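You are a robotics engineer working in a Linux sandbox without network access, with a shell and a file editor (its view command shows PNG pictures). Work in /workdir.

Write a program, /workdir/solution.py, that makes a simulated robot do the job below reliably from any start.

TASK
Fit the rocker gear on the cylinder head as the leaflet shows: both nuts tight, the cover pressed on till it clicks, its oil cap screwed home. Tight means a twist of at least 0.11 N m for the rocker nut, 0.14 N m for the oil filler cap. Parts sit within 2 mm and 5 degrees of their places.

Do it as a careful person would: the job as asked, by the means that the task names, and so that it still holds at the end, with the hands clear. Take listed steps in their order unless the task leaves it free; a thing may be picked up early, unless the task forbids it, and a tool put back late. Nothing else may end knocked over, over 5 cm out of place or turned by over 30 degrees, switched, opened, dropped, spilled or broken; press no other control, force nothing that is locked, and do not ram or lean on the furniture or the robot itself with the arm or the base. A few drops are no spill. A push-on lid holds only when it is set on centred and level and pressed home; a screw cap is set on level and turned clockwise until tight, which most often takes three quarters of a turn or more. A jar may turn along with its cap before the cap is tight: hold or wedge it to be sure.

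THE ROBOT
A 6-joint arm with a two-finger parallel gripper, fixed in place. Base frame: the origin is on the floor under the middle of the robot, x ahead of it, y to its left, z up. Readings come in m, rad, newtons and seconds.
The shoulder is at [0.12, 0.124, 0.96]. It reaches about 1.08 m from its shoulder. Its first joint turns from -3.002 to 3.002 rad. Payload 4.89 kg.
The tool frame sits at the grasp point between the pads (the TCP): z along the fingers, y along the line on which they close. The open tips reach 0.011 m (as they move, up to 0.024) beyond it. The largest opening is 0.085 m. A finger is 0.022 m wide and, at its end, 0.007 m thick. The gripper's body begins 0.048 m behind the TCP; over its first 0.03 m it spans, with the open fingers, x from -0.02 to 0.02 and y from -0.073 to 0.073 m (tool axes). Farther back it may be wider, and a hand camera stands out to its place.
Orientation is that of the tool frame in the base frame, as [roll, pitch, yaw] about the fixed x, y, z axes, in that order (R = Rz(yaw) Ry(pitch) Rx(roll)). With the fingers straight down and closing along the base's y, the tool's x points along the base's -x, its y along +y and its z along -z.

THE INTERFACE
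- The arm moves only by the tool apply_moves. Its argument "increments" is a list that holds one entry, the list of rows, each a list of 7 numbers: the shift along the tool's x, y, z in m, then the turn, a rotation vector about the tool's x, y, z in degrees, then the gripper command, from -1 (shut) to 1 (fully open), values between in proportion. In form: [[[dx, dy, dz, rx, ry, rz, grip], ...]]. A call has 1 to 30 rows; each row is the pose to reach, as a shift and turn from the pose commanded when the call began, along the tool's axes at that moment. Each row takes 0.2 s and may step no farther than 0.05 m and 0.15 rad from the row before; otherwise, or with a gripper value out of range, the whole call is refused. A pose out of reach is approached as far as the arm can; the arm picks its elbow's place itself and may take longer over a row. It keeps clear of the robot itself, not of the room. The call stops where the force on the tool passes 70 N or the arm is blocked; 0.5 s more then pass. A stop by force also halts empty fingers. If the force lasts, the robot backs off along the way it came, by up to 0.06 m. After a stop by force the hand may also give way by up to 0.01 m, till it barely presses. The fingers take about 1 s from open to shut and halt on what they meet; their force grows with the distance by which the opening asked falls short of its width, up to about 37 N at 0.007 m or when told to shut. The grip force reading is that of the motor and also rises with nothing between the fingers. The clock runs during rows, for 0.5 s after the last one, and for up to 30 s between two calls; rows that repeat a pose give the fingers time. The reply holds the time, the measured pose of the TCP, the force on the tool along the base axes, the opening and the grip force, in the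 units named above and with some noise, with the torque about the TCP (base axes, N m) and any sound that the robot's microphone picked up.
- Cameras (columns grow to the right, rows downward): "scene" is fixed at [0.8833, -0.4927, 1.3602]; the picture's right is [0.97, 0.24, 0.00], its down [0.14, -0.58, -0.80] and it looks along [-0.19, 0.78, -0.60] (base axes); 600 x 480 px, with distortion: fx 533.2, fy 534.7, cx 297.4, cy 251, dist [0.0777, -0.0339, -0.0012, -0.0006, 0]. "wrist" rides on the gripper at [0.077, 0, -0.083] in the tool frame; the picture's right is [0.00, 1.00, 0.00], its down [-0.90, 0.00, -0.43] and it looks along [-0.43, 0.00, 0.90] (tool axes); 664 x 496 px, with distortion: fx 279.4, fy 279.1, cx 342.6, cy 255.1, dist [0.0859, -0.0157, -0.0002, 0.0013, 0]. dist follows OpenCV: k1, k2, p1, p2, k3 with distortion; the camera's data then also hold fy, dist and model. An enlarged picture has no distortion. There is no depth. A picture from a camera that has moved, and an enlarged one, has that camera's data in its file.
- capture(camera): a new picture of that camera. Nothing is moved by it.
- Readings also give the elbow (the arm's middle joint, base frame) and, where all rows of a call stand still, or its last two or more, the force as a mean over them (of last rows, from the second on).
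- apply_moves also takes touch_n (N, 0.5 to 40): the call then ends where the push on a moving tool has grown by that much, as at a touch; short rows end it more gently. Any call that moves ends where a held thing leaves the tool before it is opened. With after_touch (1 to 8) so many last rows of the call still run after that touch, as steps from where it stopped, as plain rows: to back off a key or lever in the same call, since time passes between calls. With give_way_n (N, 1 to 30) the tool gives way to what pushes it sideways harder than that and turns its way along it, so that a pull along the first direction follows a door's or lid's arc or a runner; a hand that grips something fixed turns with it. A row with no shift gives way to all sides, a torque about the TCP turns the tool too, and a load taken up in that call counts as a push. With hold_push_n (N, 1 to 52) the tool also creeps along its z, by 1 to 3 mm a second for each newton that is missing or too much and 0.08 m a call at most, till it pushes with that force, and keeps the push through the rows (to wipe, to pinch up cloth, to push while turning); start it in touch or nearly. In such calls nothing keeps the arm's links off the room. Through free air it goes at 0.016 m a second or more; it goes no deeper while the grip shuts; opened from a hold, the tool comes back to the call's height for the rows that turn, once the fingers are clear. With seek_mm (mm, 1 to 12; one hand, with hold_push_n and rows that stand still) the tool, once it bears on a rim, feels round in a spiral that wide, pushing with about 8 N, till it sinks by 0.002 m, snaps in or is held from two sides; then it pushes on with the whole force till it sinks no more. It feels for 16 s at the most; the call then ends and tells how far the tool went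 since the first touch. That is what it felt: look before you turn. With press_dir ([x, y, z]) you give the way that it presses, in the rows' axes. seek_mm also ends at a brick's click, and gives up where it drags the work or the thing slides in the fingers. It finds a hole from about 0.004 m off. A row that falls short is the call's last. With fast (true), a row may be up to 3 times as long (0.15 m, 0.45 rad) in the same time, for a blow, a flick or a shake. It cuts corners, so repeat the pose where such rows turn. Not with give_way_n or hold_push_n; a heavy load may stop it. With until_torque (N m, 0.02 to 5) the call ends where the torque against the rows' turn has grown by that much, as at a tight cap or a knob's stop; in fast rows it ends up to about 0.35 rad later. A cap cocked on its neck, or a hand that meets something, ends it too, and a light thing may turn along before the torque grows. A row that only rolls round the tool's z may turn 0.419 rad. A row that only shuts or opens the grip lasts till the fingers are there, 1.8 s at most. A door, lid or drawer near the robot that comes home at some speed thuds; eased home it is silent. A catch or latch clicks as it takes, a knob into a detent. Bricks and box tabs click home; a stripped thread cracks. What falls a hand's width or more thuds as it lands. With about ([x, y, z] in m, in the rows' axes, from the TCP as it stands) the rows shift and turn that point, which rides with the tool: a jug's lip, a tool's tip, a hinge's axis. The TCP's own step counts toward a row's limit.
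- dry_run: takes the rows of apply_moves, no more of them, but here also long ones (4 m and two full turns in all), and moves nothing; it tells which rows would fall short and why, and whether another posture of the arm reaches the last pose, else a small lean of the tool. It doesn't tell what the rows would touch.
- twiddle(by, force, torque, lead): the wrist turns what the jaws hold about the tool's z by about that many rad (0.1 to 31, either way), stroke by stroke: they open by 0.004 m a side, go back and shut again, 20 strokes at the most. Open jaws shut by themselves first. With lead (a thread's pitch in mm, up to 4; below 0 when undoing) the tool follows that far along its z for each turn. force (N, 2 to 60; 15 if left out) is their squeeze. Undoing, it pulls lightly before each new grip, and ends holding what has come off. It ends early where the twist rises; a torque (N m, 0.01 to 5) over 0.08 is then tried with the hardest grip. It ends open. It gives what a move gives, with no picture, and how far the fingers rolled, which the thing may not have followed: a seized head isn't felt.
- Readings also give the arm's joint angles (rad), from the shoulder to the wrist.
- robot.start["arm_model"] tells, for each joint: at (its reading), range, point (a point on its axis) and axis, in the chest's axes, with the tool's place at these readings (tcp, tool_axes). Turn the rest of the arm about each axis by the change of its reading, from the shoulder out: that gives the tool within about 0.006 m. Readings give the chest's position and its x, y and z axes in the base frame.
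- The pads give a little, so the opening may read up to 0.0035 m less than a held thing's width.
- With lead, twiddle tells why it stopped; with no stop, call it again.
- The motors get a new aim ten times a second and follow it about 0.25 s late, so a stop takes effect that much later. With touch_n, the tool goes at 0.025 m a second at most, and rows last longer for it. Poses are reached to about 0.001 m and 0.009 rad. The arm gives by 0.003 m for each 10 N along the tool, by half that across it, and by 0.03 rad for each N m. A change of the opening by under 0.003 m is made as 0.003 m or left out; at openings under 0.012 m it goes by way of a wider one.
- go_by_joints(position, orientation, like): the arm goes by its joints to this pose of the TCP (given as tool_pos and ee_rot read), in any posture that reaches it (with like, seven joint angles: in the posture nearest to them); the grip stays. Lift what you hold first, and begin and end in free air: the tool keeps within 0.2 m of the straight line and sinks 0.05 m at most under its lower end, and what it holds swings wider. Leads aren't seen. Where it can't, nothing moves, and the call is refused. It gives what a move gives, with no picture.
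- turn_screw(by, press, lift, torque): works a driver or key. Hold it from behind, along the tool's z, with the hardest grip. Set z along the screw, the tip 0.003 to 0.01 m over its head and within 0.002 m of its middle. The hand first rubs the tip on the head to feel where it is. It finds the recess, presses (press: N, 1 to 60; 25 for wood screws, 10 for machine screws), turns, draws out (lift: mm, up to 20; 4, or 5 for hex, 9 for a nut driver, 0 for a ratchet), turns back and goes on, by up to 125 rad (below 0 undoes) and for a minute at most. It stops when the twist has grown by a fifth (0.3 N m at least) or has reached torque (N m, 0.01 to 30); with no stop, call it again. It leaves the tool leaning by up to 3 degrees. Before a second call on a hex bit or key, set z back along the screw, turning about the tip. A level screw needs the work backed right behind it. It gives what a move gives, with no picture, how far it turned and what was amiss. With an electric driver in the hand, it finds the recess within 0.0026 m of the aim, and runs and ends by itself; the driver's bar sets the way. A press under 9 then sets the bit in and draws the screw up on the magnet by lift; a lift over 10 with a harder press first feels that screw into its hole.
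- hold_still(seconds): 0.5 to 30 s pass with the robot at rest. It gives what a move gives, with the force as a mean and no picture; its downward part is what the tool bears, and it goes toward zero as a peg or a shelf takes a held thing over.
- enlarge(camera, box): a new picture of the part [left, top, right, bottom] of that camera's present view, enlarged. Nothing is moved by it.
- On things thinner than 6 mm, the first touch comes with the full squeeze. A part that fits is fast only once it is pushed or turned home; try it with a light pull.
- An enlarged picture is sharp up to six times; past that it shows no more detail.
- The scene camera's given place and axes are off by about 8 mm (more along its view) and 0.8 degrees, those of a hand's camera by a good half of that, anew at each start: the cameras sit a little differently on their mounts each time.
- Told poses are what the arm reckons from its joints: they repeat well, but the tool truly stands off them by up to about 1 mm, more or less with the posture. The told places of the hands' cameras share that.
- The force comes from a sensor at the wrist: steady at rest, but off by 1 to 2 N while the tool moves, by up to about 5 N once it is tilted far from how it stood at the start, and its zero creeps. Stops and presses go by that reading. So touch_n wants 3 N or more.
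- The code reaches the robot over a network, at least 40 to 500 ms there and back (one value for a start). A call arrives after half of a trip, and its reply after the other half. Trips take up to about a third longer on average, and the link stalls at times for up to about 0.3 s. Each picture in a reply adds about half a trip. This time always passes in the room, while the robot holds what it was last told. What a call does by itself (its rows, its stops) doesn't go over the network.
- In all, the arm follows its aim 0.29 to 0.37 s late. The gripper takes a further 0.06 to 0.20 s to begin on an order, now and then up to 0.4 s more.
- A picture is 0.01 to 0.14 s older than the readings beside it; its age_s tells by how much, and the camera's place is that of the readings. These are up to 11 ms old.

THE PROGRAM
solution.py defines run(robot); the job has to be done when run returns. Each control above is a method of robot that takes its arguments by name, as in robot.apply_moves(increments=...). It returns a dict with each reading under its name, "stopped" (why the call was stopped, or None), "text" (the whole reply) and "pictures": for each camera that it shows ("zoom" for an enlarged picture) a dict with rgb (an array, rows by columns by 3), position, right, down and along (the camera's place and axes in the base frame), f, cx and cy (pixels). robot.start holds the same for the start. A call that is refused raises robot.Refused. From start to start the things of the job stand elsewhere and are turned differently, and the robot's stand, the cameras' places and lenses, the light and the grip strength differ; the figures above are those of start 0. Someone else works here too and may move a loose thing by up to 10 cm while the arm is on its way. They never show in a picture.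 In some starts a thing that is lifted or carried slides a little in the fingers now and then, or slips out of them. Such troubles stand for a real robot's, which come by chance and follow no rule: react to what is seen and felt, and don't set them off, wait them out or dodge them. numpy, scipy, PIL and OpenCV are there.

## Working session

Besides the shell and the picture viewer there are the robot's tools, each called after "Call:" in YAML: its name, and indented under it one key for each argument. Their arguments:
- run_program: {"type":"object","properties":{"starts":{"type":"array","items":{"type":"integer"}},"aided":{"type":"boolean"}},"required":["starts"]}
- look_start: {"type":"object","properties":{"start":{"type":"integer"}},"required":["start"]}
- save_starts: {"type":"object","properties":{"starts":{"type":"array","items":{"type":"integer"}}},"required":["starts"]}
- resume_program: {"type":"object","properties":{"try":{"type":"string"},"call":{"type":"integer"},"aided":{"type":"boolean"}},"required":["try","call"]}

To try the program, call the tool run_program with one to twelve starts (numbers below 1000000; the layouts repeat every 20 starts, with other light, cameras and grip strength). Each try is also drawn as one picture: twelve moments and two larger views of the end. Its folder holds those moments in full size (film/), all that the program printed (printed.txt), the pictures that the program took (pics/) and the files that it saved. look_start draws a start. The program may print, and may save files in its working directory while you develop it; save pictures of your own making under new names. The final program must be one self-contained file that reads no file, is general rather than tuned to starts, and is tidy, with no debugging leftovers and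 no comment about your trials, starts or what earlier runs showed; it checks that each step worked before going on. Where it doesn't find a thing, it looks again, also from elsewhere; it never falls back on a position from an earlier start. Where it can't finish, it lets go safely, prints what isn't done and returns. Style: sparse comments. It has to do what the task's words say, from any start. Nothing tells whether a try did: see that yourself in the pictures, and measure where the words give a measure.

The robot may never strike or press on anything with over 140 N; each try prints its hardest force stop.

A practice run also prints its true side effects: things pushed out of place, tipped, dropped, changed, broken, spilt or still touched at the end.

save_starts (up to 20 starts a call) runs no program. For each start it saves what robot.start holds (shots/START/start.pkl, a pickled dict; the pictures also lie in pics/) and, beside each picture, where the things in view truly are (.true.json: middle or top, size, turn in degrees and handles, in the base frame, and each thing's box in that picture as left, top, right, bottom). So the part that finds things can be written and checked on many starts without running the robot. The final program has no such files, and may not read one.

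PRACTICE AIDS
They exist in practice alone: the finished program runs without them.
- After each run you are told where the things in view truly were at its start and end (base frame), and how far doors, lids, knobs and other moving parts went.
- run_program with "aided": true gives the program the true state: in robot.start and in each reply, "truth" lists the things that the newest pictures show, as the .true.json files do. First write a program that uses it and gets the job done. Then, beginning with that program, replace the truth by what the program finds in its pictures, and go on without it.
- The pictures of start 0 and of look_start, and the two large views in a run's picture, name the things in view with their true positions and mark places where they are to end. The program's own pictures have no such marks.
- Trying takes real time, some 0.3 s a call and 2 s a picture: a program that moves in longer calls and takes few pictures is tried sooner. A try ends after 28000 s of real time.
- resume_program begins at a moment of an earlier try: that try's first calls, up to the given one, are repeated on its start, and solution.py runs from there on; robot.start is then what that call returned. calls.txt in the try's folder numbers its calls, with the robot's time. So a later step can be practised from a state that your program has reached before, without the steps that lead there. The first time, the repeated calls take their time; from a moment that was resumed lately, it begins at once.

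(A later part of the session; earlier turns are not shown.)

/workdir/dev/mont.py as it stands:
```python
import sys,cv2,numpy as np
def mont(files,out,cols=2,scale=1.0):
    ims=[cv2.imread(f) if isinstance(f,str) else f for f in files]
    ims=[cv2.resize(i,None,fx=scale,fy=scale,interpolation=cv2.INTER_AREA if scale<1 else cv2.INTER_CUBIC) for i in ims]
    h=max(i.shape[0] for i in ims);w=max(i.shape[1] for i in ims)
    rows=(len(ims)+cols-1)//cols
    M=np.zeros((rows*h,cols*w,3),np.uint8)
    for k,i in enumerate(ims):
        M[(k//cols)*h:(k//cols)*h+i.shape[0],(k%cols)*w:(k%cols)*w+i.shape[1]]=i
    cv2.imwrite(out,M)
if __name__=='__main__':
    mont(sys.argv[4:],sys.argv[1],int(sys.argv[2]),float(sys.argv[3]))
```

```bash
cd /workdir; cat > dev/show.py <<'EOF'
import pickle,sys
sys.path.insert(0,'/workdir/dev')
from mont import mont
L={l['tag']:l for l in pickle.load(open(sys.argv[1],'rb'))}
mont([L[t]['pic']['rgb'][...,::-1] for t in sys.argv[5:]],sys.argv[2],int(sys.argv[3]),float(sys.argv[4]))
EOF
python3 dev/show.py runs/004_start0/log.pkl /tmp/m1.png 3 0.9 plate0 plate1 plate3 rod1 gasket0 gasket2
python3 dev/show.py runs/004_start0/log.pkl /tmp/m2.png 3 0.9 ball0 ball1 nut0 nut1 cap0 cap1  arm0 arm1 arm3
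cat > /tmp/a.py <<'EOF'
import json,numpy as np
for s in range(20):
    T=json.load(open(f'shots/{s}/pics/000_scene.true.json'))['things']
    print(s,' '.join('%s %.0f'%(t['name'].split()[-1][:4],1000*np.hypot(t['centre'][0]-0.06,t['centre'][1])) for t in T))
EOF
python3 /tmp/a.py
```

```text
0 head 710 plat 563 push 561 arm 817 ball 750 push 558 arm 822 ball 783 gask 707 nut 794 nut 928 cove 911 cap 589
1 head 661 plat 470 push 441 arm 654 ball 711 push 448 arm 804 ball 753 gask 599 nut 684 nut 852 cove 886 cap 371 boar 637
2 head 602 plat 522 push 508 arm 699 ball 736 push 509 arm 773 ball 774 gask 661 nut 884 nut 733 cove 860 cap 787 boar 677
3 head 599 plat 442 push 410 arm 779 ball 693 push 418 arm 737 ball 736 gask 569 nut 716 nut 681 cove 844 cap 471 boar 614
4 head 694 plat 490 push 459 arm 758 ball 729 push 467 arm 759 ball 771 gask 618 nut 713 nut 834 cove 926 cap 580 boar 657
5 head 774 plat 583 push 559 arm 623 ball 807 push 566 arm 827 ball 845 gask 717 nut 591 nut 683 cove 984 cap 798
6 head 706 plat 490 push 459 arm 843 ball 729 push 467 arm 701 ball 771 gask 618 nut 871 nut 770 cove 873 cap 393
7 head 773 plat 760 push 859 arm 681 ball 669 push 818 arm 479 ball 652 gask 912 nut 479 nut 619 cove 691 cap 568
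8 head 758 plat 587 push 554 arm 787 ball 821 push 564 arm 887 ball 860 gask 715 nut 955 nut 622 cove 929 cap 572
9 head 698 plat 554 push 515 arm 843 ball 800 push 527 arm 916 ball 842 gask 677 nut 781 nut 615 cove 967 cap 602 boar 725
10 head 726 plat 620 push 608 arm 849 ball 819 push 610 arm 755 ball 853 gask 760 nut 918 nut 929 cove 1001 cap 621
11 head 774 plat 620 push 608 arm 940 ball 819 push 610 arm 881 ball 853 gask 760 nut 793 nut 661 cove 915 cap 551
12 head 731 plat 532 push 478 arm 587 ball 800 push 497 arm 839 ball 845 gask 644 nut 769 nut 844 cove 982 cap 420
13 head 741 plat 565 push 541 arm 863 ball 788 push 547 arm 960 ball 826 gask 698 nut 860 nut 937 cove 904 cap 491
14 head 720 plat 620 push 600 arm 847 ball 831 push 605 arm 877 ball 866 gask 756 nut 865 nut 890 cove 991 cap 542
15 head 697 plat 531 push 508 arm 542 ball 758 push 514 arm 645 ball 796 gask 665 nut 838 nut 798 cove 850 cap 476 boar 692
16 head 805 plat 685 push 735 arm 871 ball 753 push 712 arm 637 ball 765 gask 846 nut 814 nut 610 cove 742 cap 619 boar 763
17 head 790 plat 544 push 545 arm 719 ball 731 push 540 arm 651 ball 764 gask 690 nut 768 nut 833 cove 639 cap 548
18 head 532 plat 474 push 458 arm 752 ball 697 push 460 arm 783 ball 736 gask 611 nut 694 nut 688 cove 819 cap 702 boar 632
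19 head 662 plat 474 push 458 arm 708 ball 697 push 460 arm 484 ball 736 gask 611 nut 859 nut 649 cove 819 cap 563 boar 632
```

View /tmp/m1.png

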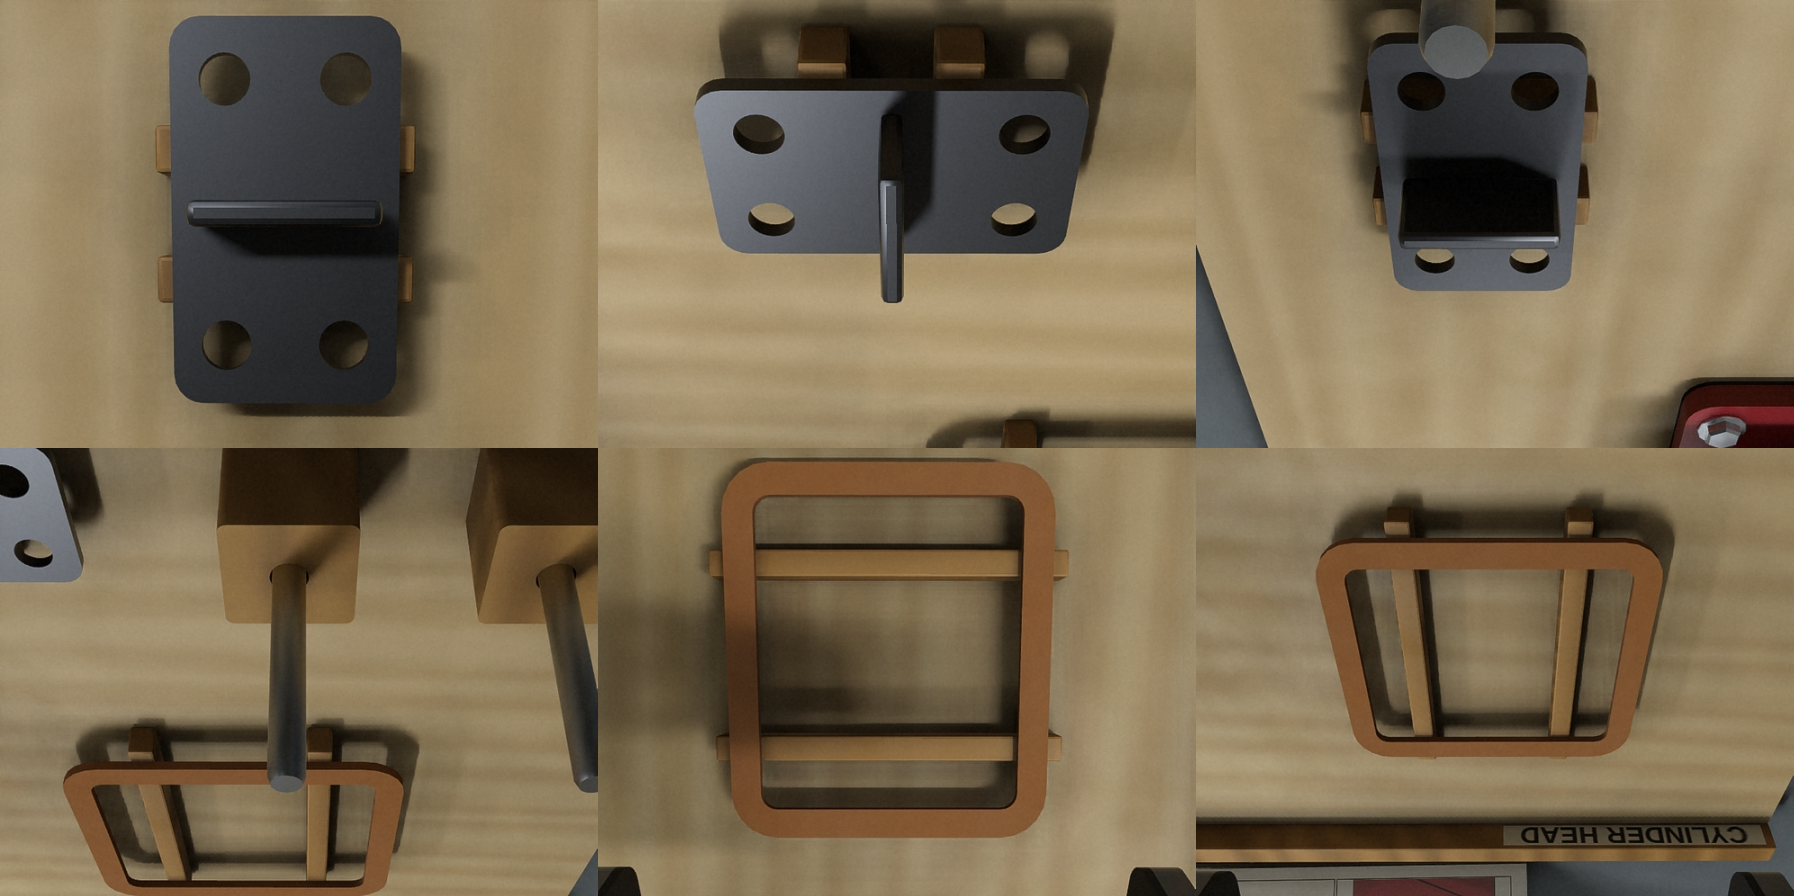

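View /tmp/m2.png

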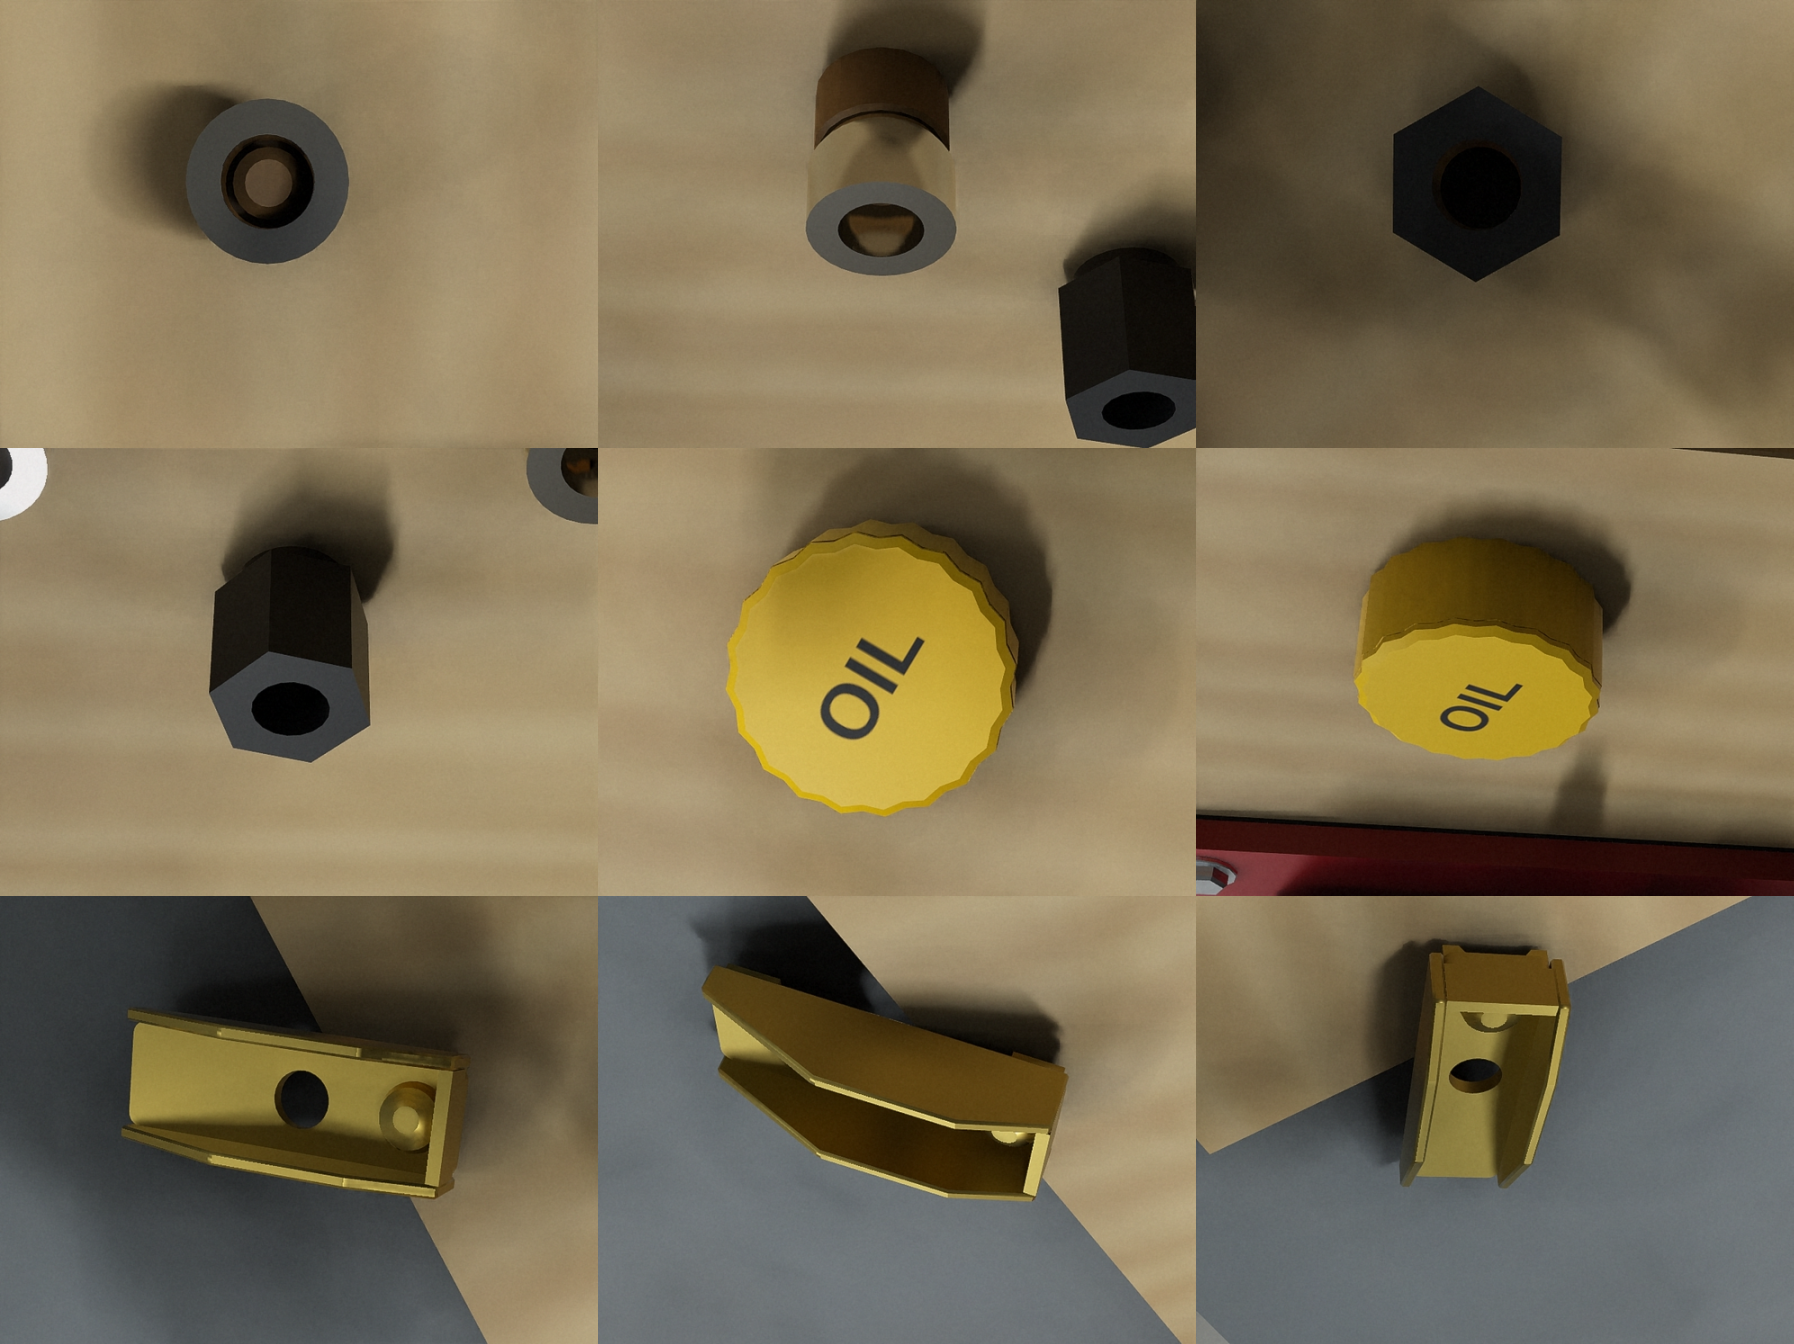

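```bash
cd /workdir; python3 dev/show.py runs/004_start0/log.pkl /tmp/m1.png 3 0.9 cover0 cover1 cover3 grip0 grip1 grip2
python3 dev/show.py runs/004_start0/log.pkl /tmp/m2.png 3 0.9 leaf_-1_1 leaf_0_1 leaf_1_1 leaf_-1_-1 leaf_0_-1 leaf_1_-1
```

```text
(no output)
```

View /tmp/m1.png

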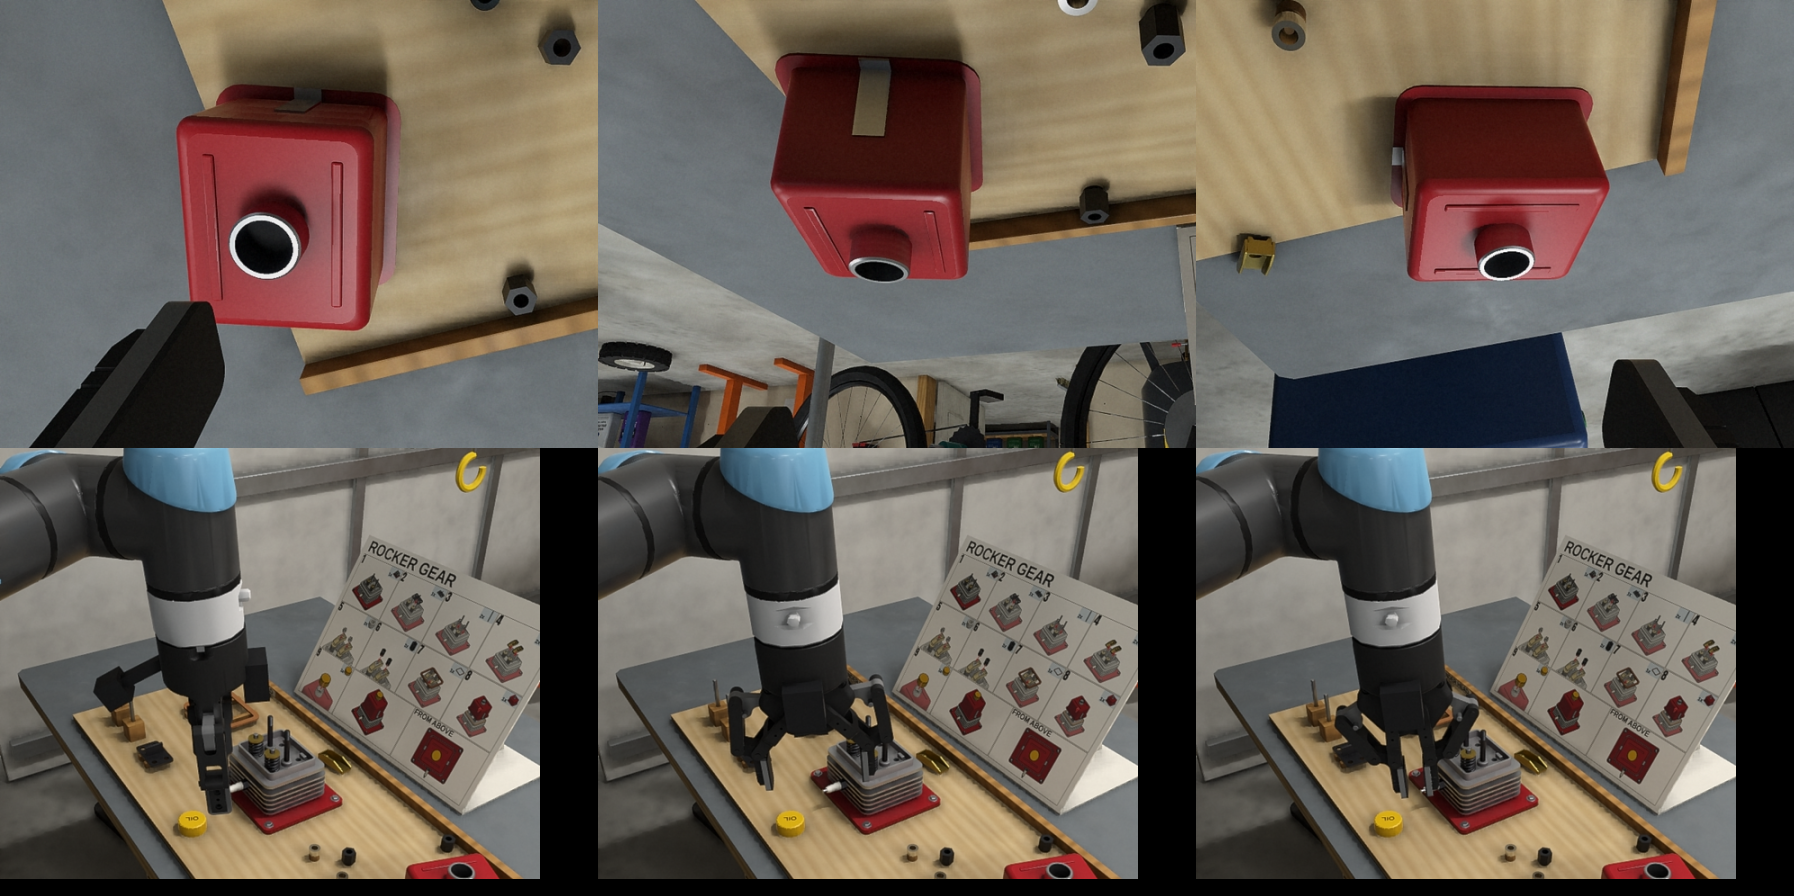

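View /tmp/m2.png

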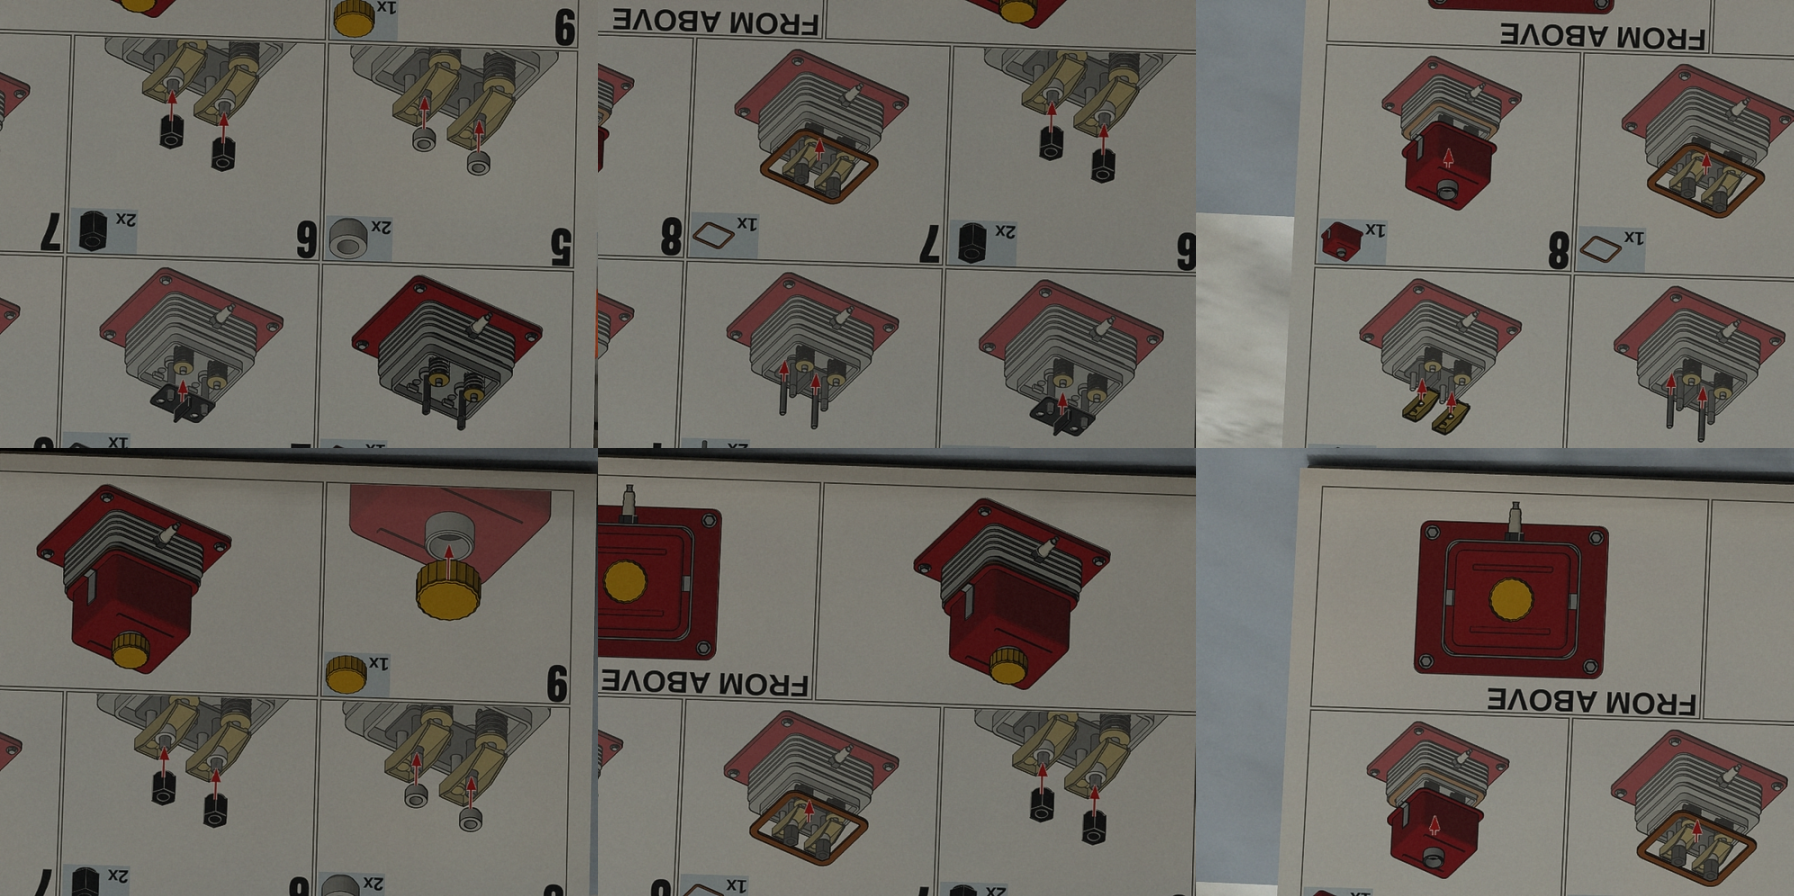

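```bash
cd /workdir
cat > /tmp/tri.py <<'EOF'
import pickle,numpy as np
L={l['tag']:l['pic'] for l in pickle.load(open('runs/003_start0/log.pkl','rb'))}
off={'z0':(0,0),'z1':(664,0),'z2':(1328,0),'z4':(0,496),'z6':(664,496),'z9':(1328,496)}
a=np.radians(-45);R=np.array([[np.cos(a),np.sin(a),0],[-np.sin(a),np.cos(a),0],[0,0,1]])
def tri(name,**o):
    A=np.zeros((3,3));b=np.zeros(3)
    for k,(u,v) in o.items():
        c=L[k];u=u*1992/1992-off[k][0];v-=off[k][1]
        d=c['along']+c['right']*(u-c['cx'])/c['f']+c['down']*(v-c['cy'])/c['f'];d/=np.linalg.norm(d)
        M=np.eye(3)-np.outer(d,d);A+=M;b+=M@c['position']
    print(name,(1000*R@(np.linalg.solve(A,b)-[0.701,0.305,0.732])).round(1))
tri('stud',z0=(253,313),z1=(899,285),z6=(966,866))
tri('stud2',z0=(402,313),z1=(1078,285),z6=(1072,799))
tri('stem',z0=(258,213),z1=(910,191),z6=(912,777))
tri('ret',z0=(260,209),z1=(913,194),z6=(914,767))
tri('hole',z0=(274,305),z1=(926,336),z6=(1008,780))
tri('boss',z0=(269,260),z1=(923,275),z6=(968,762))
tri('block',z0=(272,330),z1=(925,361),z6=(1023,799))
tri('bolt',z0=(156,75),z1=(810,116),z6=(788,656))
tri('plug',z1=(993,17),z2=(1443,238),z4=(121,666),z6=(818,507))
EOF
python3 /tmp/tri.py
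```

```text
stud [ 25.2  10.3 111. ]
stud2 [-21.2   9.9 112.4]
stem [ 24.8 -15.5  88.2]
ret [ 24.6 -15.2  83. ]
hole [24.4 30.2 55.6]
boss [24.7  9.3 61.4]
block [24.6 38.6 60.3]
bolt [ 73.9 -51.    4.8]
plug [ -0.8 -81.3  29.9]
```

```bash
mkdir -p /workdir/src; cd /workdir; cat > src/a_geom.py <<'EOF'
"""Fits the rocker gear on the cylinder head: guide plate, pushrods, rocker arms, pivot balls,
nuts, gasket, cover and oil cap. Parts are found by fitting edge models to the pictures."""
import cv2
import numpy as np
from scipy.ndimage import map_coordinates
from scipy.spatial.transform import Rotation

MM = 1e-3
UP = np.array([0.0, 0.0, 1.0])
rad = np.radians
norm = np.linalg.norm


# ---------------------------------------------------------------- poses

def unit(v):
    return v / max(norm(v), 1e-12)


def turn(v):
    return cv2.Rodrigues(np.asarray(v, float))[0]


def turn_of(R):
    return Rotation.from_matrix(R).as_rotvec()


def pose(p=(0, 0, 0), R=None):
    T = np.eye(4)
    T[:3, 3] = p
    if R is not None:
        T[:3, :3] = R
    return T


def flat(x, y, z, yaw=0.0):
    return pose((x, y, z), turn((0, 0, yaw)))


def mm(x, y, z, yaw=0.0):
    return flat(x * MM, y * MM, z * MM, yaw)


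def inv(T):
    return pose(-T[:3, :3].T @ T[:3, 3], T[:3, :3].T)


def apply(T, points):
    return np.asarray(points) @ T[:3, :3].T + T[:3, 3]


def moved(T, shift):
    return pose(T[:3, 3] + shift, T[:3, :3])


def nudged(T, x):
    """T shifted by x[:3] and turned about its own origin by x[3:], both in the outer axes."""
    return pose(T[:3, 3] + x[:3], turn(x[3:6]) @ T[:3, :3])


def gap(A, B):
    return np.r_[B[:3, 3] - A[:3, 3], turn_of(B[:3, :3] @ A[:3, :3].T)]


def yaw_of(T):
    return np.arctan2(T[1, 0] - T[0, 1], T[0, 0] + T[1, 1])


def tilt_of(T):
    return np.arccos(np.clip(T[2, 2], -1, 1))


def wrap(a, period=2 * np.pi):
    return (a + period / 2) % period - period / 2


def swing(a, b):
    """The least turn that takes direction a to direction b."""
    axis = np.cross(a, b)
    if norm(axis) < 1e-9 and a @ b < 0:
        axis = np.cross(a, (0.6, 0.64, 0.48))
    return turn(unit(axis) * np.arctan2(norm(np.cross(a, b)), a @ b))


# ---------------------------------------------------------------- solids (drawn in mm)

def disc(r, x=0, y=0, n=32):
    a = np.arange(n) * 2 * np.pi / n
    r = r * (1 + (np.pi / n) ** 2 / 3)
    return np.c_[x + r * np.cos(a), y + r * np.sin(a)]


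def oblong(w, h, r=0, x=0, y=0):
    a = np.linspace(0, np.pi / 2, 6 if r else 1)
    return np.vstack([np.c_[x + sx * (w / 2 - r) + r * np.cos(a + k * np.pi / 2),
                            y + sy * (h / 2 - r) + r * np.sin(a + k * np.pi / 2)]
                      for k, (sx, sy) in enumerate(((1, 1), (-1, 1), (-1, -1), (1, -1)))])


def hexagon(flats, x=0, y=0):
    a = np.arange(6) * np.pi / 3
    return np.c_[x + flats / 3 ** 0.5 * np.cos(a), y + flats / 3 ** 0.5 * np.sin(a)]


class Solid:
    """A convex outline drawn out from z0 to z1. `show` names the edges that pictures show:
    t top, b bottom, s sides."""

    def __init__(self, outline, z0, z1, show="ts", top=None, holes=(), frame=None):
        top = outline if top is None else top
        frame = np.eye(4) if frame is None else frame
        self.low = apply(frame, np.c_[outline, np.full(len(outline), z0)] * MM)
        self.high = apply(frame, np.c_[top, np.full(len(top), z1)] * MM)
        side = np.cross(np.roll(self.low, -1, 0) - self.low, self.high - self.low)
        self.side = side / norm(side, axis=1)[:, None]
        axis = frame[:3, 2]
        self.normals = np.vstack([self.side, axis, -axis])
        self.offsets = np.r_[(self.side * self.low).sum(1), axis @ self.high[0], -axis @ self.low[0]]
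        self.middle = (self.low.mean(0) + self.high.mean(0)) / 2
        self.radius = norm(np.vstack([self.low, self.high]) - self.middle, axis=1).max()
        self.show, self.holes = show, list(holes)

    def span(self, points, rays, grow):
        room = self.offsets + grow - points @ self.normals.T
        rate = rays @ self.normals.T
        t = room / np.where(np.abs(rate) < 1e-12, 1e-12, rate)
        return np.where(rate < 0, t, -np.inf).max(1), np.where(rate >= 0, t, np.inf).min(1)

    def blocks(self, points, rays, grow):
        hit = np.zeros(len(points), bool)
        d = self.middle - points
        along = np.clip((d * rays).sum(1) / (rays * rays).sum(1), 0, 1)
        near = np.flatnonzero(norm(d - along[:, None] * rays, axis=1) < self.radius + grow)
        if len(near):
            t0, t1 = self.span(points[near], rays[near], grow)
            t0, t1 = np.maximum(t0, 0), np.minimum(t1, 1)
            inside = t0 < t1
            for hole in self.holes:
                h0, h1 = hole.span(points[near], rays[near], abs(grow))
                inside &= ~((h0 <= t0) & (h1 >= t1))
            hit[near] = inside
        return hit

    def distance(self, points):
        d = (points @ self.normals.T - self.offsets).max(1)
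        for hole in self.holes:
            d = np.maximum(d, -(points @ hole.normals[:-2].T - hole.offsets[:-2]).max(1))
        return d


class Model:
    def __init__(self, *solids, step=1.0):
        self.solids, self.step = solids, step * MM
        edges = []
        for solid in solids:
            for s in [solid] + solid.holes:
                none = np.zeros((len(s.low), 6))
                for key, ring in (("t", s.high), ("b", s.low)):
                    if key in s.show:
                        edges.append(np.c_[ring, np.roll(ring, -1, 0), none])
                if "s" in s.show:
                    edges.append(np.c_[s.low, s.high, s.side, np.roll(s.side, 1, 0)])
        edges = np.vstack(edges) if edges else np.zeros((0, 12))
        self.a, self.b, self.n1, self.n2 = np.split(edges, 4, axis=1)
        self.sharp = (self.n1 * self.n2).sum(1) < 0.8
        self.length = norm(self.b - self.a, axis=1)
        self.corners = np.vstack([np.vstack([s.low, s.high]) for s in solids])
        self.middle = (self.corners.min(0) + self.corners.max(0)) / 2
        self.radius = norm(self.corners - self.middle, axis=1).max()

    def hides(self, points, eye, grow=-0.15 * MM):
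        hidden = np.zeros(len(points), bool)
        for solid in self.solids:
            rest = np.flatnonzero(~hidden)
            hidden[rest] = solid.blocks(points[rest], eye - points[rest], grow)
        return hidden

    def distance(self, points):
        return np.min([solid.distance(points) for solid in self.solids], axis=0)

    def edge_points(self, eye, step=None):
        """Points on the edges that are seen from eye, and the edges' directions there."""
        ray = eye - self.a
        drawn = np.flatnonzero(self.sharp | ((ray * self.n1).sum(1) * (ray * self.n2).sum(1) < 0))
        ends = np.cumsum(self.length[drawn])
        step = step or self.step
        at = np.arange(step / 2, ends[-1], step)
        k = np.searchsorted(ends, at)
        edge = drawn[k]
        share = 1 - (ends[k] - at) / self.length[edge]
        way = self.b[edge] - self.a[edge]
        points = self.a[edge] + share[:, None] * way
        seen = ~self.hides(points, eye)
        self.picked = edge[seen], share[seen]
        return points[seen], (way / self.length[edge, None])[seen]
EOF
cat > src/c_view.py <<'EOF'


# ---------------------------------------------------------------- pictures and edge fitting

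class View:
    """A picture with its camera; `mount` corrects the camera's told pose."""

    def __init__(self, picture, mount=None, fingers=()):
        self.rgb = picture["rgb"]
        self.size = np.array(self.rgb.shape[1::-1])
        axes = np.array([picture["right"], picture["down"], picture["along"]], float).T
        self.told = pose(picture["position"], Rotation.from_matrix(axes).as_matrix())
        self.f = np.array([picture["f"], picture.get("fy", picture["f"])])
        self.c = np.array([picture["cx"], picture["cy"]])
        self.dist = np.array(picture.get("dist", np.zeros(5)), float)
        self.fingers = list(fingers)
        self.slopes = {}
        self.correct(np.eye(4) if mount is None else mount)

    def correct(self, mount):
        self.T = self.told @ mount
        self.eye = self.T[:3, 3]

    def project(self, points, T=None):
        T = self.T if T is None else T
        q = (np.asarray(points) - T[:3, 3]) @ T[:3, :3]
        xy = q[..., :2] / np.maximum(q[..., 2:], 1e-3)
        if self.dist.any():
            k1, k2, p1, p2, _ = self.dist
            x, y = xy[..., 0], xy[..., 1]
            r2 = np.minimum(x * x + y * y, 3.0)
            k = 1 + k1 * r2 + k2 * r2 * r2
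            xy = np.stack([x * k + 2 * p1 * x * y + p2 * (r2 + 2 * x * x),
                           y * k + p1 * (r2 + 2 * y * y) + 2 * p2 * x * y], -1)
        return xy * self.f + self.c

    def rays(self, pixels):
        xy = (np.asarray(pixels, float).reshape(-1, 1, 2) - self.c) / self.f
        if self.dist.any():
            xy = cv2.undistortPoints(xy, np.eye(3), self.dist)
        return np.c_[xy[:, 0], np.ones(len(xy))] @ self.T[:3, :3].T

    def on_level(self, pixels, z):
        rays = self.rays(pixels)
        return self.eye + rays * ((z - self.eye[2]) / np.minimum(rays[:, 2], -1e-3))[:, None]

    def within(self, pixels, border=3):
        return ((pixels > border) & (pixels < self.size - 1 - border)).all(-1)

    def slope(self, blur):
        """Colour gradients of the picture's logarithm, scaled so that a step gives its height."""
        if blur not in self.slopes:
            image = np.log(cv2.GaussianBlur(self.rgb.astype(np.float32), (0, 0), blur) + 25)
            gain = 2.5 * np.hypot(blur, 0.9) / 8
            self.slopes[blur] = np.dstack([cv2.Sobel(image, cv2.CV_32F, 1, 0),
                                           cv2.Sobel(image, cv2.CV_32F, 0, 1)]) * gain
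        return self.slopes[blur]

    def edge_strength(self, pixels, normals, blur):
        """How strong an edge runs square to the normals at the pixels (points by steps by 2)."""
        slope = self.slope(blur)
        where = pixels.astype(np.float32)
        gx, gy = (cv2.remap(np.ascontiguousarray(slope[..., k:k + 3]), where, None, cv2.INTER_LINEAR)
                  for k in (0, 3))
        nx, ny = normals[:, 0, None, None], normals[:, 1, None, None]
        across = norm(gx * nx + gy * ny, axis=-1)
        along = norm(gy * nx - gx * ny, axis=-1)
        return across, across * np.clip(1.15 - 1.6 * along / (across + 1e-6), 0, 1)

    def outline(self, model, T, others=(), step=None):
        """The model's visible edge points with their pixels and their normals in the picture."""
        points, ways = model.edge_points(apply(inv(T), self.eye), step)
        world = apply(T, points)
        pixels = self.project(world)
        keep = self.within(pixels)
        for other, place in list(others) + self.fingers:
            back = inv(place)
            keep[keep] = ~other.hides(apply(back, world[keep]), apply(back, self.eye), other.halo)
        ahead = self.project(world + 1e-4 * ways @ T[:3, :3].T) - pixels
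        length = norm(ahead, axis=1)
        keep &= length > 0.3 * np.median(length)
        self.kept = keep
        return points[keep], pixels[keep], ahead[keep][:, ::-1] * (1, -1) / length[keep, None]

    def match(self, model, T, reach, others=()):
        """For each edge point, the nearest good edge in the picture within reach (m)."""
        scale = self.f[0] / norm(apply(T, model.middle) - self.eye)
        reach = max(reach * scale, 2.5)
        blur = 0.8 if reach < 9 else 1.5 if reach < 22 else 2.5
        points, pixels, normals = self.outline(model, T, others, max(model.step, 2.5 / scale))
        if not len(points):
            return points, pixels, normals, np.zeros(0), np.zeros(0)
        steps = np.linspace(-reach, reach, 2 * int(min(reach * 1.5, 24)) + 1)
        raw, good = self.edge_strength(pixels[:, None] + steps[:, None] * normals[:, None], normals, blur)
        peak = (raw[:, 1:-1] >= raw[:, :-2]) & (raw[:, 1:-1] > raw[:, 2:])
        good = good[:, 1:-1]
        merit = peak * good / (good + 0.15) * np.exp(-1.2 * (steps[1:-1] / reach) ** 2)
        k, rows = merit.argmax(1), np.arange(len(points))
        before, at, after = raw[rows, k], raw[rows, k + 1], raw[rows, k + 2]
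        fine = np.clip(0.5 * (before - after) / np.minimum(before - 2 * at + after, -1e-9), -0.5, 0.5)
        offset = steps[k + 1] + fine * (steps[1] - steps[0])
        weight = np.clip((good[rows, k] - 0.03) / 0.09, 0, 1) * peak[rows, k]
        return points, pixels + offset[:, None] * normals, normals / scale, weight, offset / scale
EOF
sed -i 's/    def __init__(self, \*solids, step=1.0):\n//' src/a_geom.py
python3 - <<'EOF'
s=open('/workdir/src/a_geom.py').read()
s=s.replace("def __init__(self, *solids, step=1.0):\n        self.solids, self.step = solids, step * MM","def __init__(self, *solids, step=1.0, halo=-0.15):\n        self.solids, self.step, self.halo = solids, step * MM, halo * MM")
open('/workdir/src/a_geom.py','w').write(s)
EOF
cat > dev/dims.py <<'EOF'
import pickle,sys
exec(open('/workdir/src/a_geom.py').read()); exec(open('/workdir/src/c_view.py').read())
sys.path.insert(0,'/workdir/dev')
from mont import mont
def load(f,pref):
    import re
    return [View(l['pic']) for l in pickle.load(open(f,'rb')) if re.fullmatch(pref,l['tag'])]
def draw(v,model,T,others=(),col=(0,255,0),im=None):
    im=np.ascontiguousarray(v.rgb[...,::-1]).copy() if im is None else im
    _,px,_=v.outline(model,T,others,step=model.step*0.7)
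    for p in px: cv2.circle(im,(int(p[0]*16+.5),int(p[1]*16+.5)),10,col,-1,cv2.LINE_AA,4)
    return im
def fitdims(build,P,free,T,views,mount=np.eye(4),cal=False,reaches=(3,2,1.5,1,.7,.5,.4,.3,.3),dof=(1,1,1,0,0,1),perview=0.0):
    P=dict(P); ex=[np.zeros(6) for v in views]
    for reach in reaches:
      for rep in range(2):
        m=build(**P); data=[]
        for v,e in zip(views,ex):
            v.correct(nudged(mount,e))
            pts,tg,n,w,off=v.match(m,T,reach*MM)
            data.append((m.picked[0][v.kept],m.picked[1][v.kept],tg,n,w))
        nf=len(free); nv=len(views)
        def res(x,m=None):
            m=m or build(**{**P,**{k:P[k]+x[12+i]/MM for i,k in enumerate(free)}})
            T2=nudged(T,x[:6]); M2=nudged(mount,x[6:12]); out=[]
            for j,(v,(e,s,tg,n,w)) in enumerate(zip(views,data)):
                p=m.a[e]+s[:,None]*(m.b[e]-m.a[e])
                out.append(((v.project(apply(T2,p),v.told@nudged(M2,ex[j]+x[12+nf+6*j:18+nf+6*j]))-tg)*n).sum(1))
            return np.concatenate(out)
        N=12+nf+6*nv
        r=res(np.zeros(N),m); w0=np.concatenate([d[4] for d in data])
        act=[i for i in range(6) if dof[i]]+(list(range(6,12)) if cal else [])+list(range(12,12+nf))+(list(range(12+nf,N)) if perview else [])
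        J=np.array([(res(np.eye(N)[i]*1e-6,None if 12<=i<12+nf else m)-r)/1e-6 for i in act]).T
        sig=np.array([1,1,1,1,1,1]+[1]*6+[0.003]*nf+[perview,perview,perview,perview*2,perview*2,perview*2]*nv)[act]
        x0=np.r_[np.zeros(12+nf),np.concatenate(ex)][act]
        dx=np.zeros(len(act))
        for it in range(4):
            rr=r+J@dx; w=w0/(1+(rr/(0.3*reach*MM))**2)**2/(0.3*MM)**2
            Hm=J.T@(J*w[:,None])+np.diag(1/sig**2)
            dx=-np.linalg.solve(Hm,J.T@(w*r)+x0/sig**2)
        x=np.zeros(N);x[act]=dx
        T=nudged(T,x[:6]); mount=nudged(mount,x[6:12])
        for i,k in enumerate(free): P[k]+=x[12+i]/MM
        for j in range(nv): ex[j]=ex[j]+x[12+nf+6*j:18+nf+6*j]
    sd=np.zeros(N);sd[act]=np.sqrt(np.diag(np.linalg.inv(Hm)))
    for v,e in zip(views,ex): v.correct(nudged(mount,e))
    print('med res mm',np.median(np.abs(rr[w0>.5]))/MM,'n',len(rr),'inl',np.mean((np.abs(rr)<.15*MM)*w0))
    print('T',(T[:3,3]/MM).round(2),np.degrees(turn_of(T[:3,:3])).round(2),'tilt',np.degrees(tilt_of(T)).round(2))
    print(', '.join('%s=%.2f'%(k,P[k])+('(?)' if sd[12+i]>.3*MM else '') for i,k in enumerate(free)))
    if cal: print('mount',(mount[:3,3]/MM).round(2),np.degrees(turn_of(mount[:3,:3])).round(3))
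    if perview: print(np.array(ex).__mul__([1e3]*3+[57.3]*3).round(2))
    return P,T,mount
EOF
cat > /tmp/h.py <<'EOF'
exec(open('/workdir/dev/dims.py').read())
def head(bw,bh,br,bz,fw,fh,fr,fz,ow,oh,orr,oz,iw,ih,ir,dz,sx,sy,sr,sz,sr2,vy,vr,vz,tr,tz,hy,hr,bor,boz,ky,kw,kh,kz):
    S=[Solid(oblong(bw,bh,br),0,bz,'t'),
       Solid(oblong(fw,fh,fr),bz,fz,'t',),
       Solid(oblong(ow,oh,orr),fz,oz,'tb',holes=[Solid(oblong(iw,ih,ir),fz,oz,'t')])]
    for s in (-sx,sx):
        S+=[Solid(disc(sr,s,sy),boz,sz-1,'s'),Solid(disc(sr,s,sy),sz-1,sz,'t',top=disc(sr2,s,sy)),Solid(disc(bor,s,sy),dz,boz,'t'),
            Solid(disc(vr,s,vy),vz-2.5,vz,'t'),Solid(disc(vr-1,s,vy),dz,vz-2.5,''),Solid(disc(tr,s,vy),vz,tz,'t'),
            Solid(disc(hr,s,hy),dz-1,dz+0.0,'t'),Solid(oblong(kw,kh,0,s,ky),dz,kz,'t')]
    return Model(*S,step=1.5)
P=dict(bw=160,bh=134,br=8,bz=8,fw=114,fh=100,fr=11,fz=58.5,ow=92,oh=78,orr=5,oz=68,iw=86,ih=72,ir=3,dz=59,sx=22.5,sy=2,sr=3.5,sz=116,sr2=2.5,vy=-23,vr=11.5,vz=86,tr=3.3,tz=92,hy=22,hr=4,bor=7.5,boz=65,ky=30.5,kw=11,kh=4,kz=64)
V=load('runs/004_start0/log.pkl',r'head\d+')
T=flat(0.701,0.305,0.732,rad(-45))@mm(0,8,0)
mount=np.eye(4)
small=lambda **k:Model(*[s for i,s in enumerate(head(**k).solids)],step=1.5)
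P,T,mount=fitdims(head,P,[],T,V,cal=True,reaches=(6,5,4,3))
P,T,mount=fitdims(head,P,[k for k in P if k not in('sz',)],T,V,mount,cal=True,reaches=(4,3,3,2,1.5,1,.7,.5,.4))
pickle.dump((P,T,mount),open('/tmp/head.pkl','wb'))
mont([draw(V[i],head(**P),T) for i in (1,3,6,9)],'/tmp/m1.png',2)
EOF
time python3 /tmp/h.py
```

```text
med res mm 0.5380327570663811 n 13784 inl 0.14299175211049753
T [706.65 312.03 732.73] [  0.   0. -45.] tilt 0.0

mount [2.42 2.54 2.31] [-0.006  0.14  -0.03 ]
med res mm 0.0693381837081067 n 13680 inl 0.6475807634033918
T [706.25 311.71 731.32] [  0.     0.   -44.86] tilt 0.0
bw=160.03(?), bh=131.95(?), br=7.94, bz=7.79, fw=112.12, fh=98.14, fr=10.19, fz=60.12, ow=92.03, oh=77.99, orr=7.03, oz=71.04, iw=85.77, ih=71.78, ir=4.04, dz=60.08, sx=21.99, sy=3.03, sr=3.80, sr2=2.80, vy=-20.92, vr=11.01, vz=87.45, tr=3.09, tz=94.08, hy=23.06, hr=4.05, bor=7.39, boz=65.85, ky=30.60, kw=11.60, kh=4.54, kz=65.71
mount [2.65 2.53 5.03] [ 0.131  0.108 -0.128]
real	0m14.665s
user	0m15.178s
sys	0m0.827s
```

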